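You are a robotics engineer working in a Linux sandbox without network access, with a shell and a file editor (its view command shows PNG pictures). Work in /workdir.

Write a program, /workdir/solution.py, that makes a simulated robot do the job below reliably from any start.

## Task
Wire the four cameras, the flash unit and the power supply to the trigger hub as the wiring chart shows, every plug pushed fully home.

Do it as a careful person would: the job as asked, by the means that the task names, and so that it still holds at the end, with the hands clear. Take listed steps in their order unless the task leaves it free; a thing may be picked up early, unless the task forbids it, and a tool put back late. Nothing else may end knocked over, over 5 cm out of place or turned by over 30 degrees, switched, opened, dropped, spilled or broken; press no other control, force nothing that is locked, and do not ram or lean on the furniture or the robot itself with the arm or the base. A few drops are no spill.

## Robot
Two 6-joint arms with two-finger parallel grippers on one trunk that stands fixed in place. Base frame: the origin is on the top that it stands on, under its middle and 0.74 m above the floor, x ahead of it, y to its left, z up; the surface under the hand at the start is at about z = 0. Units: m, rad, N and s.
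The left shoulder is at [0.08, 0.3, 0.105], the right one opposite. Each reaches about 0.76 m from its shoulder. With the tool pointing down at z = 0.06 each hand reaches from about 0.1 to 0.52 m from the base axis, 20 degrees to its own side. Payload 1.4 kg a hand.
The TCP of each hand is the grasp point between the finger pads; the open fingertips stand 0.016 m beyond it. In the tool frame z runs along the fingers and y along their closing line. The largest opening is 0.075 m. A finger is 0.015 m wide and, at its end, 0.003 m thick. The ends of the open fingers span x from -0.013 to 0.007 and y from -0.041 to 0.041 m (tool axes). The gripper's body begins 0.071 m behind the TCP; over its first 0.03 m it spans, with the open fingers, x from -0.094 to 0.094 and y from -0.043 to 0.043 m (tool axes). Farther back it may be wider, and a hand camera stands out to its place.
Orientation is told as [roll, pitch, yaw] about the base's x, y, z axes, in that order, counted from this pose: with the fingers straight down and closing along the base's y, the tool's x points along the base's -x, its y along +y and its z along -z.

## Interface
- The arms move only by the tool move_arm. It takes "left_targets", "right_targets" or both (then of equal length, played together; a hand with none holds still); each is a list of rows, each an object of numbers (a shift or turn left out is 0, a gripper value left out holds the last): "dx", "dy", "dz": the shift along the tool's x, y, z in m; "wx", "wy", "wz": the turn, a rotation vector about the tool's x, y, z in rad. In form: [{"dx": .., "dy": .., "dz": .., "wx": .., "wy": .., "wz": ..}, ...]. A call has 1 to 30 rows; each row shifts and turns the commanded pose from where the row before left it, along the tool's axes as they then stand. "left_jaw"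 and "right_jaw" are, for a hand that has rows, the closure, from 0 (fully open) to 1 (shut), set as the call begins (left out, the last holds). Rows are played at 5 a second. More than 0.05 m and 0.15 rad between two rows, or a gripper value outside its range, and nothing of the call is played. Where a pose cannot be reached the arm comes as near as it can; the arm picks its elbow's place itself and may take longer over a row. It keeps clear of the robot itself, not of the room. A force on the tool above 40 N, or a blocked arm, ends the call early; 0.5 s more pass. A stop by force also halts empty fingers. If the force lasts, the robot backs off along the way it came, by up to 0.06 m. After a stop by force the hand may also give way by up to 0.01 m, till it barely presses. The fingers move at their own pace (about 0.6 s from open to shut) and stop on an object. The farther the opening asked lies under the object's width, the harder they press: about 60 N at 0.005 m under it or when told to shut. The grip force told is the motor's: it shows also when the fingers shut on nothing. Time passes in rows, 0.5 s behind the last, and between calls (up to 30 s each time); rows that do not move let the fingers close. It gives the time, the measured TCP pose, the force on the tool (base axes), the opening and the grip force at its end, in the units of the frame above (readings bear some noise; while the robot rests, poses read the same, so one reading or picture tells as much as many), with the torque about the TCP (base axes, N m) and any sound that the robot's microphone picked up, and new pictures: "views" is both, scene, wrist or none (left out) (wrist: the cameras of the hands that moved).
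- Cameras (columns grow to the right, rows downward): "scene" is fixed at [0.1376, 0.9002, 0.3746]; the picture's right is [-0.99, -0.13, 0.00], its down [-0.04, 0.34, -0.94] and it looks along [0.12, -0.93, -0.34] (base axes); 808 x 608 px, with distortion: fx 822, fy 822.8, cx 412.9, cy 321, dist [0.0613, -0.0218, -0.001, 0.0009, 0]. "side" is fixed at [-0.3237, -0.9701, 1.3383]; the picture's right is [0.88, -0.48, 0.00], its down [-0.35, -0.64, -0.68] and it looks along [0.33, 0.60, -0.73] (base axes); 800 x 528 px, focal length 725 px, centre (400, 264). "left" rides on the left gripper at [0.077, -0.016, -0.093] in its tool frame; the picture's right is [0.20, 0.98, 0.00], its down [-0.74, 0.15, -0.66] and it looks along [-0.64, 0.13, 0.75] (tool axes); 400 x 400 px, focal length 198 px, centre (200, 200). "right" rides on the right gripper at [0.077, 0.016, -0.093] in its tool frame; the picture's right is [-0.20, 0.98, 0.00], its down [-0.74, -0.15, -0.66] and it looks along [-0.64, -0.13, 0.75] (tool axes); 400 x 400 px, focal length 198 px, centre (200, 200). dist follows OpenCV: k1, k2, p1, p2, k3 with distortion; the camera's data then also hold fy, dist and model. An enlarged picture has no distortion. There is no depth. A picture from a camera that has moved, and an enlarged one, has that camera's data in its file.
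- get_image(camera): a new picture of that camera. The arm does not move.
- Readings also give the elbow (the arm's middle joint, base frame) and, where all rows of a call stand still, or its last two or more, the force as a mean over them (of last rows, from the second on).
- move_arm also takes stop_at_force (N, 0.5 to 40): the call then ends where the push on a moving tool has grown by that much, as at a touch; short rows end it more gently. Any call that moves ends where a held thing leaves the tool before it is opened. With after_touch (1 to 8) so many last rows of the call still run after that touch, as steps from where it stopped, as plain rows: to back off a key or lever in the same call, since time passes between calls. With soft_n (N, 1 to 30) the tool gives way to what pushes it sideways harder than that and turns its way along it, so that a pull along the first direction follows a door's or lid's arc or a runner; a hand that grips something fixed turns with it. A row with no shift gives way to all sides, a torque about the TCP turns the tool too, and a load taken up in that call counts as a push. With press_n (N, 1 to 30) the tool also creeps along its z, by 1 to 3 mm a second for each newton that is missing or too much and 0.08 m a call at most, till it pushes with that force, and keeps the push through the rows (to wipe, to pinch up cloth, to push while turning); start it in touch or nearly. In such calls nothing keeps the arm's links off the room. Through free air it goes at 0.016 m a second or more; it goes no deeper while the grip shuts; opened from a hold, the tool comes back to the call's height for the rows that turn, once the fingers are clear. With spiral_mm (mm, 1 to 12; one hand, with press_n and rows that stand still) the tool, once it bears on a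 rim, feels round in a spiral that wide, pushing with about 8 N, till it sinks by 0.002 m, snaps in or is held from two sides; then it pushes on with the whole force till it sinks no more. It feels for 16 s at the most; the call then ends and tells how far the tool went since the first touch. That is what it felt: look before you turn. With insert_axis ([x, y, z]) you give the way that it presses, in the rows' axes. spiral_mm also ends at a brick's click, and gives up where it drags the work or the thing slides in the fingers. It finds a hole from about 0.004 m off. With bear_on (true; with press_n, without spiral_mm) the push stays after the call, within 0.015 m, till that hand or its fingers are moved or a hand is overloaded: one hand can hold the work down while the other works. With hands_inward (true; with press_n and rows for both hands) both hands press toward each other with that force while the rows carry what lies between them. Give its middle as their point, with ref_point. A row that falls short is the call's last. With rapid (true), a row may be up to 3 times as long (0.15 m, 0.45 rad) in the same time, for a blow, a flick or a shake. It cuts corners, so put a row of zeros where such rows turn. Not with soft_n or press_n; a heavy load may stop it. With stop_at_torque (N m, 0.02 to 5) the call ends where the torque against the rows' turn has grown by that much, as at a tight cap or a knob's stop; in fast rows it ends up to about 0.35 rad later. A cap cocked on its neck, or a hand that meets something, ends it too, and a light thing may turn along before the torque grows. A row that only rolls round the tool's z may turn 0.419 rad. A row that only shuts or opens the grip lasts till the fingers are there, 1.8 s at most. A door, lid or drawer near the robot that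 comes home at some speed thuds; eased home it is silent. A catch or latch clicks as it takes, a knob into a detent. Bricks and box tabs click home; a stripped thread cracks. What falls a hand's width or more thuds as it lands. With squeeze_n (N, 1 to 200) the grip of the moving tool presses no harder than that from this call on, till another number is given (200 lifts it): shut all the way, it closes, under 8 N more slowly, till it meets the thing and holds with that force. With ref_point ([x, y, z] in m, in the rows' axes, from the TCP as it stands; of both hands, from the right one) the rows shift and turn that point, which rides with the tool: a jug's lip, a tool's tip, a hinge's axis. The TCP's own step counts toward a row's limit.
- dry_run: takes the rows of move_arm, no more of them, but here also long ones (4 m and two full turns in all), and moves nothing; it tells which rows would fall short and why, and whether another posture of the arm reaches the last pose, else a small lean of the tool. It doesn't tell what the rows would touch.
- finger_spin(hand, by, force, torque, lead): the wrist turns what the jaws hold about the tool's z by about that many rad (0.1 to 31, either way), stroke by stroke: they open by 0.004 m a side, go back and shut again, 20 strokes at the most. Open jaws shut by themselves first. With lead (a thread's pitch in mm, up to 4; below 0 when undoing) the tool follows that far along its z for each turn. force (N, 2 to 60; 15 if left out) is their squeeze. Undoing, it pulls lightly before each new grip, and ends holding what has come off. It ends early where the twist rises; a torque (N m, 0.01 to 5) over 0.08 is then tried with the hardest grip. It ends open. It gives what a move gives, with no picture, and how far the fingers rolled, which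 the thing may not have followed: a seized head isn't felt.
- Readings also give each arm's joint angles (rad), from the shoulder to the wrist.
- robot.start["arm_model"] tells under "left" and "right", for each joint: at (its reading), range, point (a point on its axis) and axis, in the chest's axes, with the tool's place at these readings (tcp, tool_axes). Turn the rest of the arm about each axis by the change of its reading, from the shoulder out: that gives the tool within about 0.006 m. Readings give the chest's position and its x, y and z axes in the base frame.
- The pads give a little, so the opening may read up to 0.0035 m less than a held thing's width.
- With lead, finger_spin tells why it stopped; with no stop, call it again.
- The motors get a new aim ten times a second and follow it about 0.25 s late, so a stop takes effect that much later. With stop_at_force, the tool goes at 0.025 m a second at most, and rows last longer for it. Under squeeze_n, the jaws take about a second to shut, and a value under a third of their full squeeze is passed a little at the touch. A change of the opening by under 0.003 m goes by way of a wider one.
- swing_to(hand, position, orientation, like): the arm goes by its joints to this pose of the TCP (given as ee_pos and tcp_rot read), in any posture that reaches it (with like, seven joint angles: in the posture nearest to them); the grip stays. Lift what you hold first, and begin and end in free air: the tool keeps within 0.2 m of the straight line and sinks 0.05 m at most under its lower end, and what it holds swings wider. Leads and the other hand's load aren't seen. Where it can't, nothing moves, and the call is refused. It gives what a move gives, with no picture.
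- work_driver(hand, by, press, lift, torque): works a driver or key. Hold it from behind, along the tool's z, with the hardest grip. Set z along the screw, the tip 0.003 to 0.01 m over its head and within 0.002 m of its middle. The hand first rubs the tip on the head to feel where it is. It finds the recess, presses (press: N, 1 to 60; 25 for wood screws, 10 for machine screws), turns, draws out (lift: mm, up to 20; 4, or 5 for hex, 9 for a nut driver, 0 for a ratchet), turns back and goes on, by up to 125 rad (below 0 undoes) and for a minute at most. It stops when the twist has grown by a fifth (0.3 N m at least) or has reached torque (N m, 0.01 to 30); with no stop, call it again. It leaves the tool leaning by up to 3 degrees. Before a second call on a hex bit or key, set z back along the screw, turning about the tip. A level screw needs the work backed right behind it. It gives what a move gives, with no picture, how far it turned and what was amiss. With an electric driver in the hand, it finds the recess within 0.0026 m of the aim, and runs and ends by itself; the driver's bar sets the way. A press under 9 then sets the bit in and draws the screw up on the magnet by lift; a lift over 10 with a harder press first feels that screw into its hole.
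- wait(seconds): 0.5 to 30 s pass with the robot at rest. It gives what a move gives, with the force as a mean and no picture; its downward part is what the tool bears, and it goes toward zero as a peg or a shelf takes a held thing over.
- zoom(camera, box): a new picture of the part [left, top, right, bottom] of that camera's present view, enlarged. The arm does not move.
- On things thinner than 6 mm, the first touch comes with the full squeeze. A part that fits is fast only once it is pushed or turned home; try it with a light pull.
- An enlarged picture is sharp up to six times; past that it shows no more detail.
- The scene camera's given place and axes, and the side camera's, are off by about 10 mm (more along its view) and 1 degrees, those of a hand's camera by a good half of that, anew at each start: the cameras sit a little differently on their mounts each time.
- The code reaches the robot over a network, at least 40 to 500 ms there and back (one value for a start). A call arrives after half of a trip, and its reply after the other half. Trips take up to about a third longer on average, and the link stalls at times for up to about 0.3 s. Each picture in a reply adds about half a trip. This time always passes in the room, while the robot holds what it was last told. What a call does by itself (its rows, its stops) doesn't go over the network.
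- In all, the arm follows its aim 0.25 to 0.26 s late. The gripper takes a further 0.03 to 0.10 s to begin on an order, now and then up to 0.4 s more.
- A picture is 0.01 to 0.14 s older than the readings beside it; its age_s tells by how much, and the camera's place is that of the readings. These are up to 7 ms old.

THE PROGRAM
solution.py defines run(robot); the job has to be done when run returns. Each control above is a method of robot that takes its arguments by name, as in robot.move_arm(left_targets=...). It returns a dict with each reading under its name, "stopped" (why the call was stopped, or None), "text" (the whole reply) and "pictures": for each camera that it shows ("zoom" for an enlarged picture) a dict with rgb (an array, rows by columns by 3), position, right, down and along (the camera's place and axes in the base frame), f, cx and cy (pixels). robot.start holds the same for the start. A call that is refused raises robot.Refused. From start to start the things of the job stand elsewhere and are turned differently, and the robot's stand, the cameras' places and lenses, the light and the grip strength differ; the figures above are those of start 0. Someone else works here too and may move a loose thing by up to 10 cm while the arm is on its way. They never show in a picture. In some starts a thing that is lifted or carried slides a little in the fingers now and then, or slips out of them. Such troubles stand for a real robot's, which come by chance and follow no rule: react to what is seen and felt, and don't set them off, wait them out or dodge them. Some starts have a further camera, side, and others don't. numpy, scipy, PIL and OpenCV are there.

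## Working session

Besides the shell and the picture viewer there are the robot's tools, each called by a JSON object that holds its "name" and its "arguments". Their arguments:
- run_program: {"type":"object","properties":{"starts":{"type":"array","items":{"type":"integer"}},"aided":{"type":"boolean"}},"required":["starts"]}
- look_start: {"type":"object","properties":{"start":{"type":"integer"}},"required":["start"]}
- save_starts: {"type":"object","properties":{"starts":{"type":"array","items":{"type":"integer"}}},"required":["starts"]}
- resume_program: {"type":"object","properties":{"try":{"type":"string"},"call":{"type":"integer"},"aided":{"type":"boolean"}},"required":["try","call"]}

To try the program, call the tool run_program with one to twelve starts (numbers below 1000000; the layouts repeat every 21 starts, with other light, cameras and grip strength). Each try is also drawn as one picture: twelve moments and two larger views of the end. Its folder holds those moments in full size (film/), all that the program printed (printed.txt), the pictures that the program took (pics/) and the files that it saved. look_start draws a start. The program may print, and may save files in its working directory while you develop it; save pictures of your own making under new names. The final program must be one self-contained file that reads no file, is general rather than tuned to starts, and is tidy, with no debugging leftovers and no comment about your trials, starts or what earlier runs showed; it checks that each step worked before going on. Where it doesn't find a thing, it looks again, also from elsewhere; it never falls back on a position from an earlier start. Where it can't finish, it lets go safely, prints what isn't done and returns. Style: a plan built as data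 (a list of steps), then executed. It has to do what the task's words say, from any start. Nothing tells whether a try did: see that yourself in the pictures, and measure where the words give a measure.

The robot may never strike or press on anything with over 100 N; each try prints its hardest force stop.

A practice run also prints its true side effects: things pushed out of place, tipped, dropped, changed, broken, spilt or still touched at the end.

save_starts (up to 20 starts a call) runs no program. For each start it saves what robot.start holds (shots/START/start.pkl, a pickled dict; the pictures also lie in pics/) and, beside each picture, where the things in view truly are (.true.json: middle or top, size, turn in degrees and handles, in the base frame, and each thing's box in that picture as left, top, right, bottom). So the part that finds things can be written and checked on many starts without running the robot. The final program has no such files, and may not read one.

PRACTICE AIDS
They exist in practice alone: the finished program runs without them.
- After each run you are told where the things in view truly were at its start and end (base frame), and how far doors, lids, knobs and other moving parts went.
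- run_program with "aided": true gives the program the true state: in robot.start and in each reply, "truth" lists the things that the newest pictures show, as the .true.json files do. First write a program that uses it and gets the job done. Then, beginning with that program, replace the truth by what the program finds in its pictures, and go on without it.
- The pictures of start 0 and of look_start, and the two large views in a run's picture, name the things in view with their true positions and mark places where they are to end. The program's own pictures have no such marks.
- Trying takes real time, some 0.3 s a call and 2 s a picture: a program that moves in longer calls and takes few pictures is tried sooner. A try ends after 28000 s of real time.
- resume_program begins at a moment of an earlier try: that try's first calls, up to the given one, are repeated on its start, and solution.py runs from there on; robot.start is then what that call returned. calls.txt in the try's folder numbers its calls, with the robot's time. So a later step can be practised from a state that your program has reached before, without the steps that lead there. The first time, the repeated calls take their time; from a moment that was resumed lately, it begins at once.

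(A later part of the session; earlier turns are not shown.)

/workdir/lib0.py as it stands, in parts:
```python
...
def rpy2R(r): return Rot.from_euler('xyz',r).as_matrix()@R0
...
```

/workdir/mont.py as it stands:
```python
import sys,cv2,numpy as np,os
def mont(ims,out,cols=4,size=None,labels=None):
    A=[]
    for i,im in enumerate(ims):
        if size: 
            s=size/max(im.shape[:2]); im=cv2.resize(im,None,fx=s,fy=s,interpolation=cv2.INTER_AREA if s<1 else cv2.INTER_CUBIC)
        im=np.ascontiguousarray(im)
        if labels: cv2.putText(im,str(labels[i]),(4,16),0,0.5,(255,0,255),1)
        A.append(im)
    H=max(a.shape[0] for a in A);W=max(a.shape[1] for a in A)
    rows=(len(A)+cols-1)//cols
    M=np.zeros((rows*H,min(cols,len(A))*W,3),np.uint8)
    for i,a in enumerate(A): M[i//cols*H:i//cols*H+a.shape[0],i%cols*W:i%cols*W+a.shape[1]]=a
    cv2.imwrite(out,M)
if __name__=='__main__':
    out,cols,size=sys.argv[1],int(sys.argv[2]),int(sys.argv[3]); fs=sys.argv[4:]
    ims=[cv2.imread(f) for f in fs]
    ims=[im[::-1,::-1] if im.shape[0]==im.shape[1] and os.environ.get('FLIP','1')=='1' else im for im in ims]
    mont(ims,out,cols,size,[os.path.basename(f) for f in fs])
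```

View /workdir/runs/006_start0/film.png

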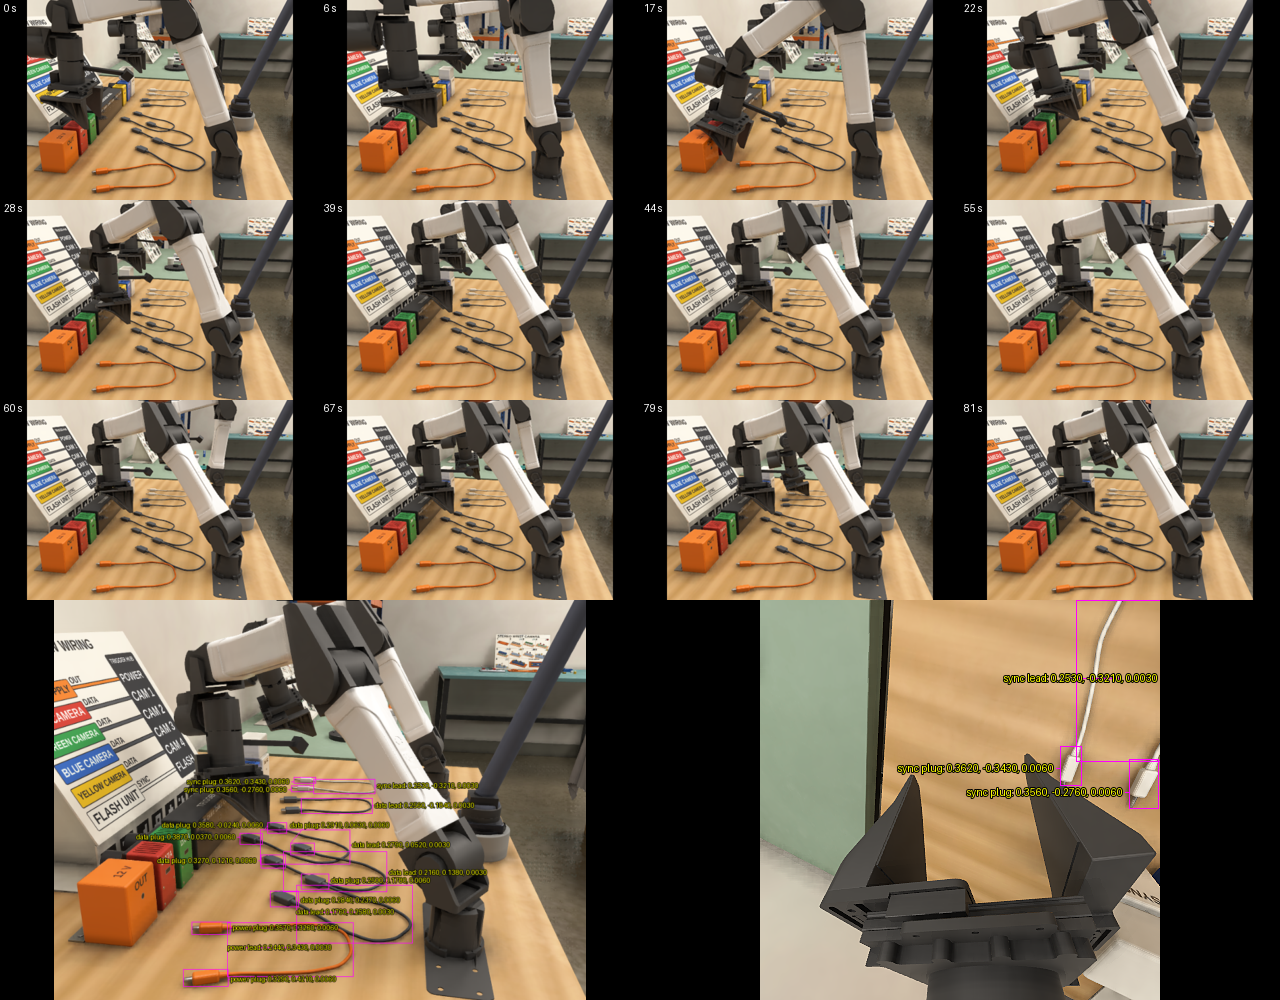

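```bash
cd /workdir; ls runs/006_start0/pics | head -12; python - <<'E'
import pickle,glob,numpy as np
log=pickle.load(open('runs/006_start0/log.pkl','rb'))
print(log[3][3]['text']); print(log[3][3]['stopped'],log[3][3].keys())
E
```

```text
000_left.json
000_left.png
000_right.json
000_right.png
000_scene.json
000_scene.png
000_side.json
000_side.png
002_left.json
002_left.png
003_left.json
003_left.png
clock: 5.7
left_ee_pos: [0.3251, 0.3601, 0.1571]
left_tcp_rot: [-0.01, 0.071, 0.515]
left_wrist_force: [-2.8, -0.5, -1.3]
left_moment: [-0.1, -0.04, 0.02]
left_grip_width: 0.075
left_grip_force: 0.0
left_joint angles: [-0.278, 0.23, 0.0, 1.456, 1.524, 1.543, 0.237]
left_elbow: [0.1388, 0.3233, 0.3617]
left hand out of reach, approached as far as the arm can: row 1 (row 1: joint 4 at its end (1 is at the shoulder); short by 0.015 m and 0.105 rad)
right_ee_pos: [0.3992, -0.2946, 0.1199]
right_tcp_rot: [0.012, 0.017, -0.002]
right_wrist_force: [-0.3, -0.4, -1.0]
right_moment: [0.0, 0.01, 0.0]
right_grip_width: 0.0749
right_grip_force: 0.0
right_joint angles: [0.009, 0.454, 0.0, 1.29, 1.415, 1.559, 0.01]
right_elbow: [0.1969, -0.2982, 0.338]
left joints allow a turn about the tool's z of: [2.443, -1.92]
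chest position: [0.0, 0.0001, 0.105]
chest axes: [[1.0, 0.0, 0.0], [0.0, 1.0, 0.0], [0.0, 0.0, 1.0]]
None dict_keys(['stopped', 'text', 'clock', 'left_ee_pos', 'left_tcp_rot', 'left_wrist_force', 'left_moment', 'left_grip_width', 'left_grip_force', 'left_joint angles', 'left_elbow', 'left hand out of reach, approached as far as the arm can', 'right_ee_pos', 'right_tcp_rot', 'right_wrist_force', 'right_moment', 'right_grip_width', 'right_grip_force', 'right_joint angles', 'right_elbow', "left joints allow a turn about the tool's z of", 'chest position', 'chest axes', 'truth', 'pictures'])
```

```bash
cd /workdir; cat > kin.py <<'E'
import numpy as np
from scipy.spatial.transform import Rotation as Rot
import cv2
def rod(v): return cv2.Rodrigues(np.asarray(v,float).reshape(3,1))[0]
def logR(R): return Rot.from_matrix(R).as_rotvec()
class Kin:
    def __init__(s,start,h):
        m=start['arm_model'][h]; k=[i for i,r in enumerate(m['range']) if r[1]>r[0]]; s.k=k
        c=np.array(start['chest position'])
        s.q0=np.array(m['at'])[k]; s.lim=np.array(m['range'])[k]; s.pt=np.array(m['point'])[k]+c
        s.ax=np.array(m['axis'])[k]; s.ax/=np.linalg.norm(s.ax,axis=1)[:,None]
        s.p0=np.array(m['tcp'])+c; s.R0=Rot.from_matrix(np.array(m['tool_axes']).T).as_matrix()
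    def fk(s,q):
        R=np.eye(3);t=np.zeros(3);P=[];A=[]
        for a,p,d in zip(s.ax,s.pt,q-s.q0):
            P.append(R@p+t);A.append(R@a)
            r=rod(a*d); t=t+R@(p-r@p); R=R@r
        p=R@s.p0+t; P=np.array(P);A=np.array(A)
        return p,R@s.R0,np.vstack([np.cross(A,p-P).T,A.T]),P
    def ik(s,p,R,q=None):
        q=(s.q0 if q is None else q).copy()
        for i in range(60):
            pp,RR,J,_=s.fk(q); e=np.r_[p-pp,logR(R@RR.T)]
            if np.abs(e).max()<1e-5: break
            dq=np.linalg.solve(J.T@J+1e-5*np.eye(6),J.T@e); q+=dq*min(1,0.3/np.abs(dq).max())
        m=min((q-s.lim[:,0]).min(),(s.lim[:,1]-q).min())
        return q,(m if np.abs(e).max()<1e-3 else -9)
E
python - <<'E'
import pickle,numpy as np
from kin import *
from lib0 import rpy2R
np.set_printoptions(precision=3,suppress=True,linewidth=200)
log=pickle.load(open('runs/006_start1/log.pkl','rb')); st=log[0][1]
for h in('left','right'):
    K=Kin(st,h);E=[]
    for e in log:
        if e[0]==h:
            o=e[3]; p,R,J,P=K.fk(np.array(o[h+'_joint angles'])[K.k]); E.append(np.r_[(p-o[h+'_ee_pos'])*1000,np.degrees(logR(R@rpy2R(o[h+'_tcp_rot']).T))])
    print(np.mean(E,0),np.std(E,0))
K=Kin(st,'left')
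for x in (0.15,0.2,0.25,0.3,0.35,0.4,0.45):
  s=''
  for pitch in (0.3,0.15,0,-0.15,-0.3,-0.45,-0.6):
    zs=[z for z in np.arange(0.0,0.5,0.01) if K.ik(np.array([x,0.3,z]),rpy2R([0,pitch,0]))[1]>0.04]
    s+=f' | {pitch}: {min(zs):.2f}-{max(zs):.2f}' if zs else ' | none'
  print(x,s)
E
```

```text
[-0.115  0.012  0.055 -0.004  0.012 -0.006] [0.242 0.238 0.237 0.045 0.054 0.059]
[-0.174  0.059  0.039  0.014  0.04  -0.   ] [0.212 0.26  0.204 0.047 0.049 0.063]
0.15  | 0.3: 0.00-0.11 | 0.15: 0.00-0.12 | 0: 0.00-0.13 | -0.15: 0.00-0.14 | -0.3: 0.00-0.16 | -0.45: 0.00-0.18 | -0.6: 0.00-0.21
0.2  | 0.3: 0.00-0.11 | 0.15: 0.00-0.13 | 0: 0.00-0.15 | -0.15: 0.00-0.17 | -0.3: 0.00-0.20 | -0.45: 0.00-0.23 | -0.6: 0.00-0.26
0.25  | 0.3: 0.00-0.11 | 0.15: 0.00-0.14 | 0: 0.00-0.16 | -0.15: 0.00-0.19 | -0.3: 0.00-0.22 | -0.45: 0.00-0.25 | -0.6: 0.00-0.29
0.3  | 0.3: 0.00-0.10 | 0.15: 0.00-0.13 | 0: 0.00-0.16 | -0.15: 0.00-0.20 | -0.3: 0.00-0.23 | -0.45: 0.00-0.27 | -0.6: 0.00-0.31
0.35  | 0.3: 0.00-0.08 | 0.15: 0.00-0.12 | 0: 0.00-0.16 | -0.15: 0.00-0.20 | -0.3: 0.00-0.23 | -0.45: 0.00-0.27 | -0.6: 0.00-0.32
0.4  | 0.3: 0.00-0.04 | 0.15: 0.00-0.09 | 0: 0.00-0.14 | -0.15: 0.00-0.18 | -0.3: 0.00-0.23 | -0.45: 0.00-0.27 | -0.6: 0.00-0.31
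0.45  | none | 0.15: 0.00-0.05 | 0: 0.00-0.11 | -0.15: 0.00-0.16 | -0.3: 0.00-0.21 | -0.45: 0.00-0.25 | -0.6: 0.00-0.30
```

```bash
cd /workdir; cat > lib1.py <<'E'
import pickle, time
R0=np.diag([-1.,1.,-1.])
def rpy2R(r): return Rot.from_euler('xyz',r).as_matrix()@R0
def R2rpy(R): return Rot.from_matrix(R@R0).as_euler('xyz')
_f=open('dbg.txt','w')
np.set_printoptions(precision=4,suppress=True,linewidth=200)
def say(*a): print(*a,file=_f,flush=True)
class Arm:
    def __init__(s,robot,h):
        s.r=robot; s.h=h; s.K=Kin(START if 'START' in globals() else robot.start,h); s.upd(robot.start); s.cp=s.p.copy(); s.cR=s.R.copy()
    def upd(s,o):
        s.o=o; s.p=np.array(o[s.h+'_ee_pos']); s.R=rpy2R(o[s.h+'_tcp_rot']); s.F=np.array(o[s.h+'_wrist_force']); s.w=o[s.h+'_grip_width']; s.q=np.array(o[s.h+'_joint angles'])[s.K.k]
    def rows(s,p,R,step=0.03,ang=0.12):
        p=np.array(p,float); rv=logR(s.cR.T@R); d=p-s.cp
        n=max(1,int(np.ceil(max(np.linalg.norm(d)/step,np.linalg.norm(rv)/ang))))
        out=[];Rc=s.cR.copy()
        for i in range(n):
            t=Rc.T@d/n; w=rv/n
            out.append(dict(zip(['dx','dy','dz','wx','wy','wz'],map(float,[*t,*w])))); Rc=Rc@rod(w)
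        return out
    def go(s,p,R=None,step=0.03,jaw=None,hold=0,**kw):
        R=s.cR if R is None else R; p=np.array(p,float)
        if s.K.ik(p,R,s.q)[1]<0.02: raise RuntimeError(f'unreachable {p}')
        rows=s.rows(p,R,step)+[{'dx':0.}]*hold
        if jaw is not None: kw[s.h+'_jaw']=jaw
        s.cp=p; s.cR=R
        for i in range(0,len(rows),30):
            o=s.r.move_arm(**{s.h+'_targets':rows[i:i+30]},**kw); s.upd(o)
            if 'out of reach' in o['text']: raise RuntimeError(o['text'])
            if o['stopped']: s.cp=s.p.copy(); s.cR=s.R.copy(); break
        say(s.h,'cmd',np.round(p,4),np.round(R2rpy(R),3),'err',np.round((s.p-p)*1000,1),np.round(np.degrees(logR(s.R@R.T)),2),'F',s.F,'w',s.w,o['stopped'],o['clock'])
        return o
E
cat > e3.py <<'E'
def run(robot):
    log=[('start',robot.start)]
    rng=np.random.default_rng(1)
    for h,sg in (('left',1),('right',-1)):
        A=Arm(robot,h)
        A.go([0.33,0.3*sg,0.15],rpy2R([0,0,0]))
        P=[]
        for y in (0.36,0.27,0.18,0.09,0.0):
            look=-y*sg*0.8
            P.append(([0.25,y*sg,0.07],[0,-0.45,look+rng.uniform(-.3,.3)]))
            P.append(([0.35,y*sg,0.13],[0,0.0,look+rng.uniform(-.5,.5)]))
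            P.append(([0.30,y*sg,0.19],[0,-0.3,look+rng.uniform(-.3,.3)]))
            P.append(([0.33,y*sg,0.11],[rng.uniform(-.2,.2),-0.2,look+rng.uniform(-.6,.6)]))
            P.append(([0.37,y*sg,0.06],[0,-0.45,0]))
        for p,r in P:
            o=A.go(p,rpy2R(r),views='wrist',hold=1); 
            z=[robot.zoom(camera=h,box=[100,80,300,280])['pictures']['zoom']]
            log.append((h,A.cp.copy(),A.cR.copy(),o,z))
            if o['stopped']: return
        A.go([0.3,0.33*sg,0.14],rpy2R([0,0,0]))
    pickle.dump(log,open('log.pkl','wb'))
E
cat kin.py lib1.py e3.py > solution.py
```

```text
(no output)
```

{"name": "run_program", "arguments": {"starts": [0,2]}}

```text
start 0: the program crashed; ended at 13 s after 12 calls; force stops 0; side effects: none; picture: runs/007_start0/film.png
truly, at the start (base frame, m): power lead middle [0.245, 0.35, 0.003]; power plug middle [0.329, 0.421, 0.006], turned -68.0 degrees; power plug middle [0.355, 0.358, 0.006], turned -68.0 degrees; sync lead middle [0.253, -0.32, 0.003]; sync plug middle [0.356, -0.275, 0.006], turned -84.0 degrees; sync plug middle [0.362, -0.343, 0.006], turned -84.0 degrees; data lead middle [0.176, 0.259, 0.003]; data plug middle [0.284, 0.237, 0.006], turned -120.0 degrees; data plug middle [0.25, 0.178, 0.006], turned -120.0 degrees; data lead middle [0.216, 0.138, 0.003]; data plug middle [0.327, 0.121, 0.006], turned -122.0 degrees; data plug middle [0.291, 0.063, 0.006], turned -122.0 degrees; data lead middle [0.279, 0.052, 0.003]; data plug middle [0.387, 0.037, 0.006], turned -116.0 degrees; data plug middle [0.358, -0.024, 0.006], turned -116.0 degrees; data lead middle [0.256, -0.184, 0.003]
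truly, at the end (base frame, m): power lead middle [0.245, 0.35, 0.003]; power plug middle [0.329, 0.421, 0.006], turned -68.0 degrees; power plug middle [0.355, 0.358, 0.006], turned -68.0 degrees; sync lead middle [0.253, -0.32, 0.003]; sync plug middle [0.356, -0.275, 0.006], turned -84.0 degrees; sync plug middle [0.362, -0.343, 0.006], turned -84.0 degrees; data lead middle [0.176, 0.259, 0.003]; data plug middle [0.284, 0.237, 0.006], turned -120.0 degrees; data plug middle [0.25, 0.178, 0.006], turned -120.0 degrees; data lead middle [0.216, 0.138, 0.003]; data plug middle [0.327, 0.121, 0.006], turned -122.0 degrees; data plug middle [0.291, 0.063, 0.006], turned -122.0 degrees; data lead middle [0.279, 0.052, 0.003]; data plug middle [0.387, 0.037, 0.006], turned -116.0 degrees; data lead middle [0.256, -0.184, 0.003]; data plug middle [0.347, -0.124, 0.006], turned -75.0 degrees
Traceback (most recent call last):
  File "solution.py", line 75, in run
    o=A.go(p,rpy2R(r),views='wrist',hold=1);
  File "solution.py", line 56, in go
    if 'out of reach' in o['text']: raise RuntimeError(o['text'])
                                    ^^^^^^^^^^^^^^^^^^^^^^^^^^^^^
RuntimeError: clock: 12.8
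left_ee_pos: [0.2677, 0.2786, 0.0711]
left_tcp_rot: [-0.005, -0.467, -0.237]
left_wrist_force: [1.7, 2.6, -0.3]
left_moment: [-0.08, -0.07, -0.11]
left_grip_width: 0.075
left_grip_force: 0.0
left_joint angles: [0.07, -0.515, 0.0, 2.442, 0.752, 1.489, -0.15]
left_elbow: [-0.0497, 0.3086, 0.3358]
left hand out of reach, approached as far as the arm can: row 6 (row 6: the arm would meet the robot's body; short by 0.016 m and 0.035 rad)
right_ee_pos: [0.3992, -0.2946, 0.12]
right_tcp_rot: [0.012, 0.017, -0.002]
right_wrist_force: [0.2, -0.1, 0.8]
right_moment: [0.01, 0.01, 0.0]
right_grip_width: 0.0749
right_grip_force: 0.1
right_joint angles: [0.009, 0.454, 0.0, 1.29, 1.415, 1.559, 0.01]
right_elbow: [0.1969, -0.2982, 0.338]
left joints allow a turn about the tool's z of: [2.094, -2.443]
chest position: [0.0, 0.0001, 0.105]
chest axes: [[1.0, 0.0, 0.0], [0.0, 1.0, 0.0], [0.0, 0.0, 1.0]]

start 2: the program crashed; ended at 15 s after 12 calls; force stops 0; side effects: none; picture: runs/007_start2/film.png
truly, at the start (base frame, m): power lead middle [0.273, 0.405, 0.003]; power plug middle [0.382, 0.396, 0.006], turned -113.0 degrees; power plug middle [0.355, 0.334, 0.006], turned -113.0 degrees; sync lead middle [0.305, -0.397, 0.003]; sync plug middle [0.366, -0.304, 0.006], turned -51.0 degrees; sync plug middle [0.409, -0.357, 0.006], turned -51.0 degrees; data lead middle [0.231, 0.227, 0.003]; data plug middle [0.328, 0.278, 0.006], turned -80.0 degrees; data plug middle [0.34, 0.211, 0.006], turned -80.0 degrees; data lead middle [0.266, 0.056, 0.003]; data plug middle [0.347, 0.131, 0.006], turned -65.0 degrees; data plug middle [0.375, 0.069, 0.006], turned -65.0 degrees; data lead middle [0.241, -0.06, 0.003]; data plug middle [0.331, 0.001, 0.006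], turned -74.0 degrees; data plug middle [0.35, -0.064, 0.006], turned -74.0 degrees; data lead middle [0.213, -0.195, 0.003]
truly, at the end (base frame, m): power lead middle [0.273, 0.405, 0.003]; power plug middle [0.382, 0.396, 0.006], turned -113.0 degrees; power plug middle [0.355, 0.334, 0.006], turned -113.0 degrees; sync lead middle [0.305, -0.397, 0.003]; sync plug middle [0.366, -0.304, 0.006], turned -51.0 degrees; sync plug middle [0.409, -0.357, 0.006], turned -51.0 degrees; data lead middle [0.231, 0.227, 0.003]; data plug middle [0.328, 0.278, 0.006], turned -80.0 degrees; data plug middle [0.34, 0.211, 0.006], turned -80.0 degrees; data lead middle [0.266, 0.056, 0.003]; data plug middle [0.347, 0.131, 0.006], turned -65.0 degrees; data plug middle [0.375, 0.069, 0.006], turned -65.0 degrees; data lead middle [0.241, -0.06, 0.003]; data plug middle [0.331, 0.001, 0.006], turned -74.0 degrees; data plug middle [0.35, -0.064, 0.006], turned -74.0 degrees; data lead middle [0.213, -0.195, 0.003]
Traceback (most recent call last):
  File "solution.py", line 75, in run
    o=A.go(p,rpy2R(r),views='wrist',hold=1);
  File "solution.py", line 56, in go
    if 'out of reach' in o['text']: raise RuntimeError(o['text'])
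                                    ^^^^^^^^^^^^^^^^^^^^^^^^^^^^^
RuntimeError: clock: 15.0
left_ee_pos: [0.268, 0.2777, 0.0708]
left_tcp_rot: [-0.007, -0.461, -0.232]
left_wrist_force: [3.8, 0.8, 1.3]
left_moment: [-0.03, -0.06, -0.07]
left_grip_width: 0.0751
left_grip_force: 0.0
left_joint angles: [0.073, -0.506, 0.0, 2.436, 0.756, 1.492, -0.143]
left_elbow: [-0.0468, 0.3075, 0.3366]
left hand out of reach, approached as far as the arm can: row 6 (row 6: the arm would meet the robot's body; short by 0.016 m and 0.035 rad)
right_ee_pos: [0.398, -0.2952, 0.1219]
right_tcp_rot: [0.01, 0.022, -0.004]
right_wrist_force: [0.3, -0.2, 0.1]
right_moment: [-0.03, -0.01, 0.02]
right_grip_width: 0.0747
right_grip_force: 0.1
right_joint angles: [0.009, 0.454, 0.0, 1.281, 1.428, 1.56, 0.01]
right_elbow: [0.1955, -0.3027, 0.3397]
left joints allow a turn about the tool's z of: [2.094, -2.443]
chest position: [0.0, 0.0001, 0.105]
chest axes: [[1.0, 0.0, 0.0], [0.0, 1.0, 0.0], [0.0, 0.0, 1.0]]
```

```bash
cd /workdir; ls runs; python - <<'E'
import pickle,glob,numpy as np
from mont import mont
log=pickle.load(open('runs/007_start0/log.pkl','rb'))
ims=[e[3]['pictures'][e[0]]['rgb'][::-1,::-1,::-1] for e in log if e[0] in('left',)]
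mont(ims[5:20],'v/a.png',5,380)
E
```

```text
002_start3
003_start0
004_start0
005_start0
006_start0
006_start1
006_start2
007_start0
007_start2Traceback (most recent call last):
  File "<stdin>", line 3, in <module>
FileNotFoundError: [Errno 2] No such file or directory: 'runs/007_start0/log.pkl'
```

View /workdir/v/a.png

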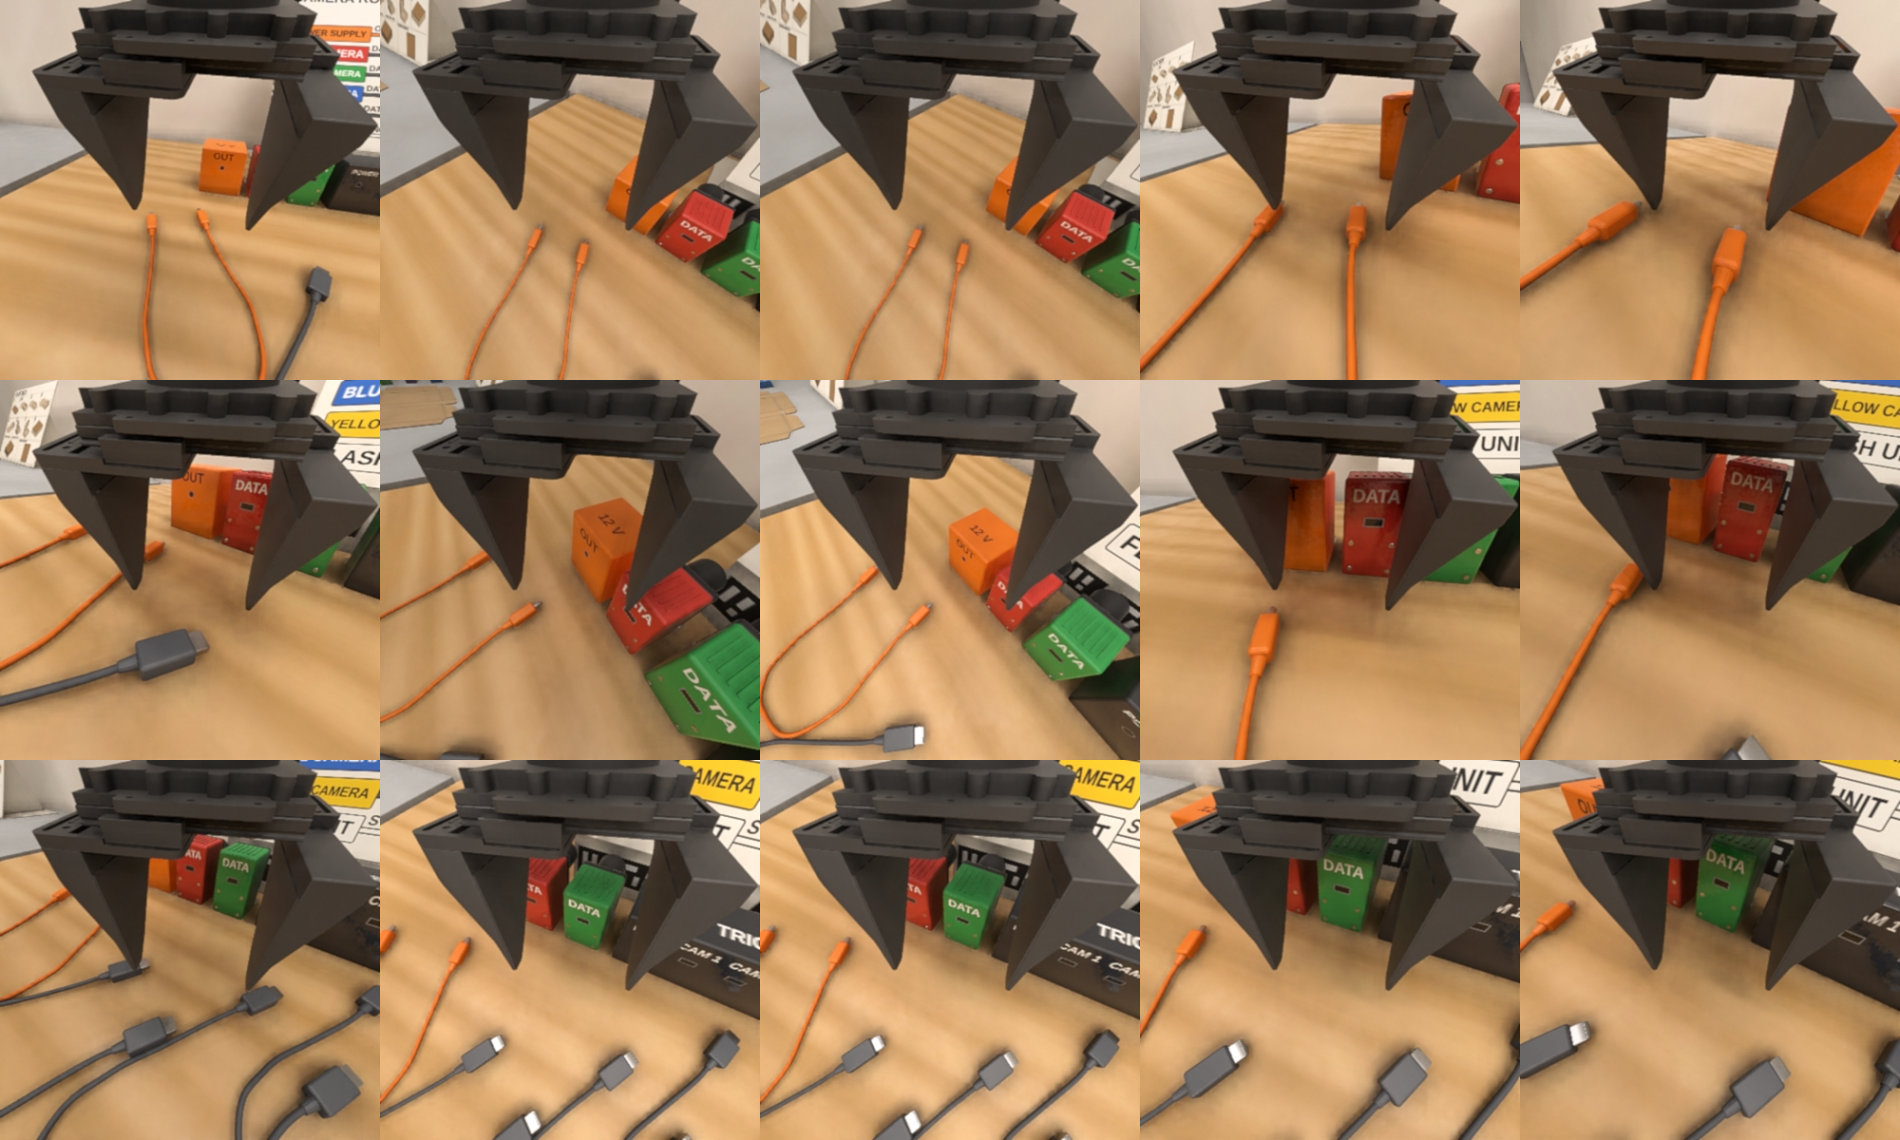

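```bash
cd /workdir; python - <<'E'
s=open('e3.py').read()
s=s.replace("[0.25,y*sg,0.07]","[0.29,y*sg,0.07]")
s=s.replace("            o=A.go(p,rpy2R(r),views","""            d=robot.dry_run(**{h+'_targets':A.rows(p,rpy2R(r),0.05,0.15)}); say(d)
            if 'short' in d['text'] and 'row' in d['text'] and 'by' in d['text']: continue
            o=A.go(p,rpy2R(r),views""")
s=s.replace("    rng=","""    A=Arm(robot,'left'); say(robot.dry_run(left_targets=A.rows([0.2,0.3,0.02],rpy2R([0,-0.45,0]),0.05,0.15)))
    rng=""")
open('e3.py','w').write(s)
E
cat kin.py lib1.py e3.py > solution.py
```

```text
(no output)
```

{"name": "run_program", "arguments": {"starts": [0,2]}}

```text
start 0: the program ran to its end; ended at 99 s after 149 calls; force stops 0; side effects: none; picture: runs/008_start0/film.png
truly, at the start (base frame, m): power lead middle [0.245, 0.35, 0.003]; power plug middle [0.329, 0.421, 0.006], turned -68.0 degrees; power plug middle [0.355, 0.358, 0.006], turned -68.0 degrees; sync lead middle [0.253, -0.32, 0.003]; sync plug middle [0.356, -0.275, 0.006], turned -84.0 degrees; sync plug middle [0.362, -0.343, 0.006], turned -84.0 degrees; data lead middle [0.176, 0.259, 0.003]; data plug middle [0.284, 0.237, 0.006], turned -120.0 degrees; data plug middle [0.25, 0.178, 0.006], turned -120.0 degrees; data lead middle [0.216, 0.138, 0.003]; data plug middle [0.327, 0.121, 0.006], turned -122.0 degrees; data plug middle [0.291, 0.063, 0.006], turned -122.0 degrees; data lead middle [0.279, 0.052, 0.003]; data plug middle [0.387, 0.037, 0.006], turned -116.0 degrees; data plug middle [0.358, -0.024, 0.006], turned -116.0 degrees; data lead middle [0.256, -0.184, 0.003]
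truly, at the end (base frame, m): power lead middle [0.245, 0.35, 0.003]; power plug middle [0.329, 0.421, 0.006], turned -68.0 degrees; power plug middle [0.355, 0.358, 0.006], turned -68.0 degrees; sync lead middle [0.253, -0.32, 0.003]; sync plug middle [0.356, -0.275, 0.006], turned -84.0 degrees; sync plug middle [0.362, -0.343, 0.006], turned -84.0 degrees; data lead middle [0.176, 0.259, 0.003]; data plug middle [0.284, 0.237, 0.006], turned -120.0 degrees; data plug middle [0.25, 0.178, 0.006], turned -120.0 degrees; data lead middle [0.216, 0.138, 0.003]; data plug middle [0.327, 0.121, 0.006], turned -122.0 degrees; data plug middle [0.291, 0.063, 0.006], turned -122.0 degrees; data lead middle [0.279, 0.052, 0.003]; data plug middle [0.387, 0.037, 0.006], turned -116.0 degrees; data plug middle [0.358, -0.024, 0.006], turned -116.0 degrees; data lead middle [0.256, -0.184, 0.003]

start 2: the program ran to its end; ended at 123 s after 149 calls; force stops 0; side effects: none; picture: runs/008_start2/film.png
truly, at the start (base frame, m): power lead middle [0.273, 0.405, 0.003]; power plug middle [0.382, 0.396, 0.006], turned -113.0 degrees; power plug middle [0.355, 0.334, 0.006], turned -113.0 degrees; sync lead middle [0.305, -0.397, 0.003]; sync plug middle [0.366, -0.304, 0.006], turned -51.0 degrees; sync plug middle [0.409, -0.357, 0.006], turned -51.0 degrees; data lead middle [0.231, 0.227, 0.003]; data plug middle [0.328, 0.278, 0.006], turned -80.0 degrees; data plug middle [0.34, 0.211, 0.006], turned -80.0 degrees; data lead middle [0.266, 0.056, 0.003]; data plug middle [0.347, 0.131, 0.006], turned -65.0 degrees; data plug middle [0.375, 0.069, 0.006], turned -65.0 degrees; data lead middle [0.241, -0.06, 0.003]; data plug middle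 [0.331, 0.001, 0.006], turned -74.0 degrees; data plug middle [0.35, -0.064, 0.006], turned -74.0 degrees; data lead middle [0.213, -0.195, 0.003]
truly, at the end (base frame, m): power lead middle [0.273, 0.405, 0.003]; power plug middle [0.382, 0.396, 0.006], turned -113.0 degrees; power plug middle [0.355, 0.334, 0.006], turned -113.0 degrees; sync lead middle [0.305, -0.397, 0.003]; sync plug middle [0.366, -0.304, 0.006], turned -51.0 degrees; sync plug middle [0.409, -0.357, 0.006], turned -51.0 degrees; data lead middle [0.231, 0.227, 0.003]; data plug middle [0.328, 0.278, 0.006], turned -80.0 degrees; data plug middle [0.34, 0.211, 0.006], turned -80.0 degrees; data lead middle [0.266, 0.056, 0.003]; data plug middle [0.347, 0.131, 0.006], turned -65.0 degrees; data plug middle [0.375, 0.069, 0.006], turned -65.0 degrees; data lead middle [0.241, -0.06, 0.003]; data plug middle [0.331, 0.001, 0.006], turned -74.0 degrees; data plug middle [0.35, -0.064, 0.006], turned -74.0 degrees; data lead middle [0.213, -0.195, 0.003]
```

```bash
cd /workdir; head -3 runs/008_start0/dbg.txt; grep -c cmd runs/008_start0/dbg.txt; python - <<'E'
import pickle,glob,numpy as np
from mont import mont
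log=pickle.load(open('runs/008_start0/log.pkl','rb'))
ims=[e[4][0]['rgb'][::-1,::-1,::-1] for e in log if e[0] in('left',)]
mont(ims[5:20],'v/b.png',5,320)
E
```

```text
{'stopped': None, 'text': "left hand would fall short: row 4, 5 (row 4: the arm would meet the robot's body; short by 0.017 m and 0.035 rad; no clear posture reaches the last pose from here; it does with the tool turned by [0.332, 0.367, 0.157] rad about the base axes)", 'left hand would fall short': "row 4, 5 (row 4: the arm would meet the robot's body; short by 0.017 m and 0.035 rad; no clear posture reaches the last pose from here; it does with the tool turned by [0.332, 0.367, 0.157] rad about the base axes)", 'pictures': {}}
left cmd [0.33 0.3  0.15] [0. 0. 0.] err [ 5.5 -3.2 -3.2] [-0.29 -0.17 -0.  ] F [ 7.3 -1.2  2.1] w 0.075 None 1.3
{'stopped': None, 'text': 'every row is in reach', 'every row is in reach': '', 'pictures': {}}
51
```

```bash
cd /workdir; cat > ba0.py <<'E'
import pickle,sys,numpy as np,cv2,itertools
from kin import *
from lib0 import rpy2R
from scipy.optimize import least_squares
from scipy.sparse import lil_matrix
np.set_printoptions(precision=2,suppress=True,linewidth=200)
run=sys.argv[1]
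log=pickle.load(open(f'runs/{run}/log.pkl','rb')); st=log[0][1]
V=[]
sift=cv2.SIFT_create(contrastThreshold=0.02)
for h in('left','right'):
    ims=np.array([e[3]['pictures'][h]['rgb'] for e in log if e[0]==h]).astype(np.float32)
    m=(np.percentile(ims.max(3),90,axis=0)<115).astype(np.uint8); m=cv2.dilate(m,np.ones((9,9)))
    cv2.imwrite(f'v/m_{h}.png',m*255)
    for e in log:
        if e[0]!=h: continue
        o=e[3]; P=o['pictures'][h]; Z=e[4][0]; pts=[];des=[];w=[]
        for Q,up in((P,2),(Z,2)):
            g=cv2.resize(cv2.cvtColor(Q['rgb'],cv2.COLOR_RGB2GRAY),None,fx=up,fy=up,interpolation=cv2.INTER_CUBIC)
            k,d=sift.detectAndCompute(g,None)
            uv=(np.array([a.pt for a in k])-0.25+0.5)/up
            n=(uv-[Q['cx'],Q['cy']])/Q['f']; px=(n*P['f']+200).astype(int).clip(0,399)
            ok=m[px[:,1],px[:,0]]==0
            if Q is P: ok&=~((px[:,0]>105)&(px[:,0]<295)&(px[:,1]>85)&(px[:,1]<275))
            ok&=np.array([a.size for a in k])<16
            pts.append(n[ok]);des.append(d[ok]);w.append(np.full(ok.sum(),Q['f']))
        V.append(dict(h=h,n=np.vstack(pts),d=np.vstack(des),w=np.concatenate(w),q=np.array(o[h+'_joint angles']),p=np.array(o[h+'_ee_pos']),R=rpy2R(o[h+'_tcp_rot']),C=P['position'],CR=np.array([P['right'],P['down'],P['along']]).T,cp=e[1],cR=e[2],F=np.r_[o[h+'_wrist_force'],o[h+'_moment']]))
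print([len(v['n']) for v in V])
bf=cv2.BFMatcher(); M=[]
for i,j in itertools.combinations(range(len(V)),2):
    a,b=V[i],V[j]
    mm=[x for x,y in bf.knnMatch(a['d'],b['d'],k=2) if x.distance<0.7*y.distance]
    if len(mm)<8: continue
    ia=np.array([x.queryIdx for x in mm]);ib=np.array([x.trainIdx for x in mm])
    ra=np.c_[a['n'][ia],np.ones(len(ia))]@a['CR'].T; rb=np.c_[b['n'][ib],np.ones(len(ia))]@b['CR'].T
    t=b['C']-a['C']; nn=np.cross(ra,rb); dist=np.abs(nn@t)/np.linalg.norm(nn,axis=1)
    ok=dist<0.025
    if ok.sum()<8: continue
    E,inl=cv2.findEssentialMat(a['n'][ia[ok]],b['n'][ib[ok]],np.eye(3),cv2.RANSAC,0.999,1/300)
    if inl is None or inl.sum()<8: continue
    inl=inl.ravel()>0
    M.append((i,j,ia[ok][inl],ib[ok][inl]))
print(len(M),sum(len(m[2]) for m in M))
pickle.dump((V,M,st),open(f'v/{run}_m.pkl','wb'))
E
python ba0.py 008_start0; python ba0.py 008_start2
```

```text
[578, 430, 1247, 836, 395, 911, 712, 1312, 1093, 621, 1245, 887, 1481, 976, 865, 1071, 1193, 1481, 1026, 1212, 1102, 1802, 912, 350, 221, 249, 505, 86, 466, 287, 646, 510, 262, 572, 487, 888, 608, 370, 715, 820, 1019, 900, 575, 765, 1128, 1229, 672]
518 17844
[583, 299, 575, 501, 273, 563, 529, 767, 666, 550, 643, 686, 1102, 837, 685, 904, 944, 1279, 760, 728, 1013, 1381, 853, 881, 671, 983, 1265, 827, 1653, 1200, 1820, 1773, 940, 1869, 1921, 2280, 2228, 1657, 2052, 2045, 2624, 2547, 1591, 2354, 3571, 3076, 1820]
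580 19974
```

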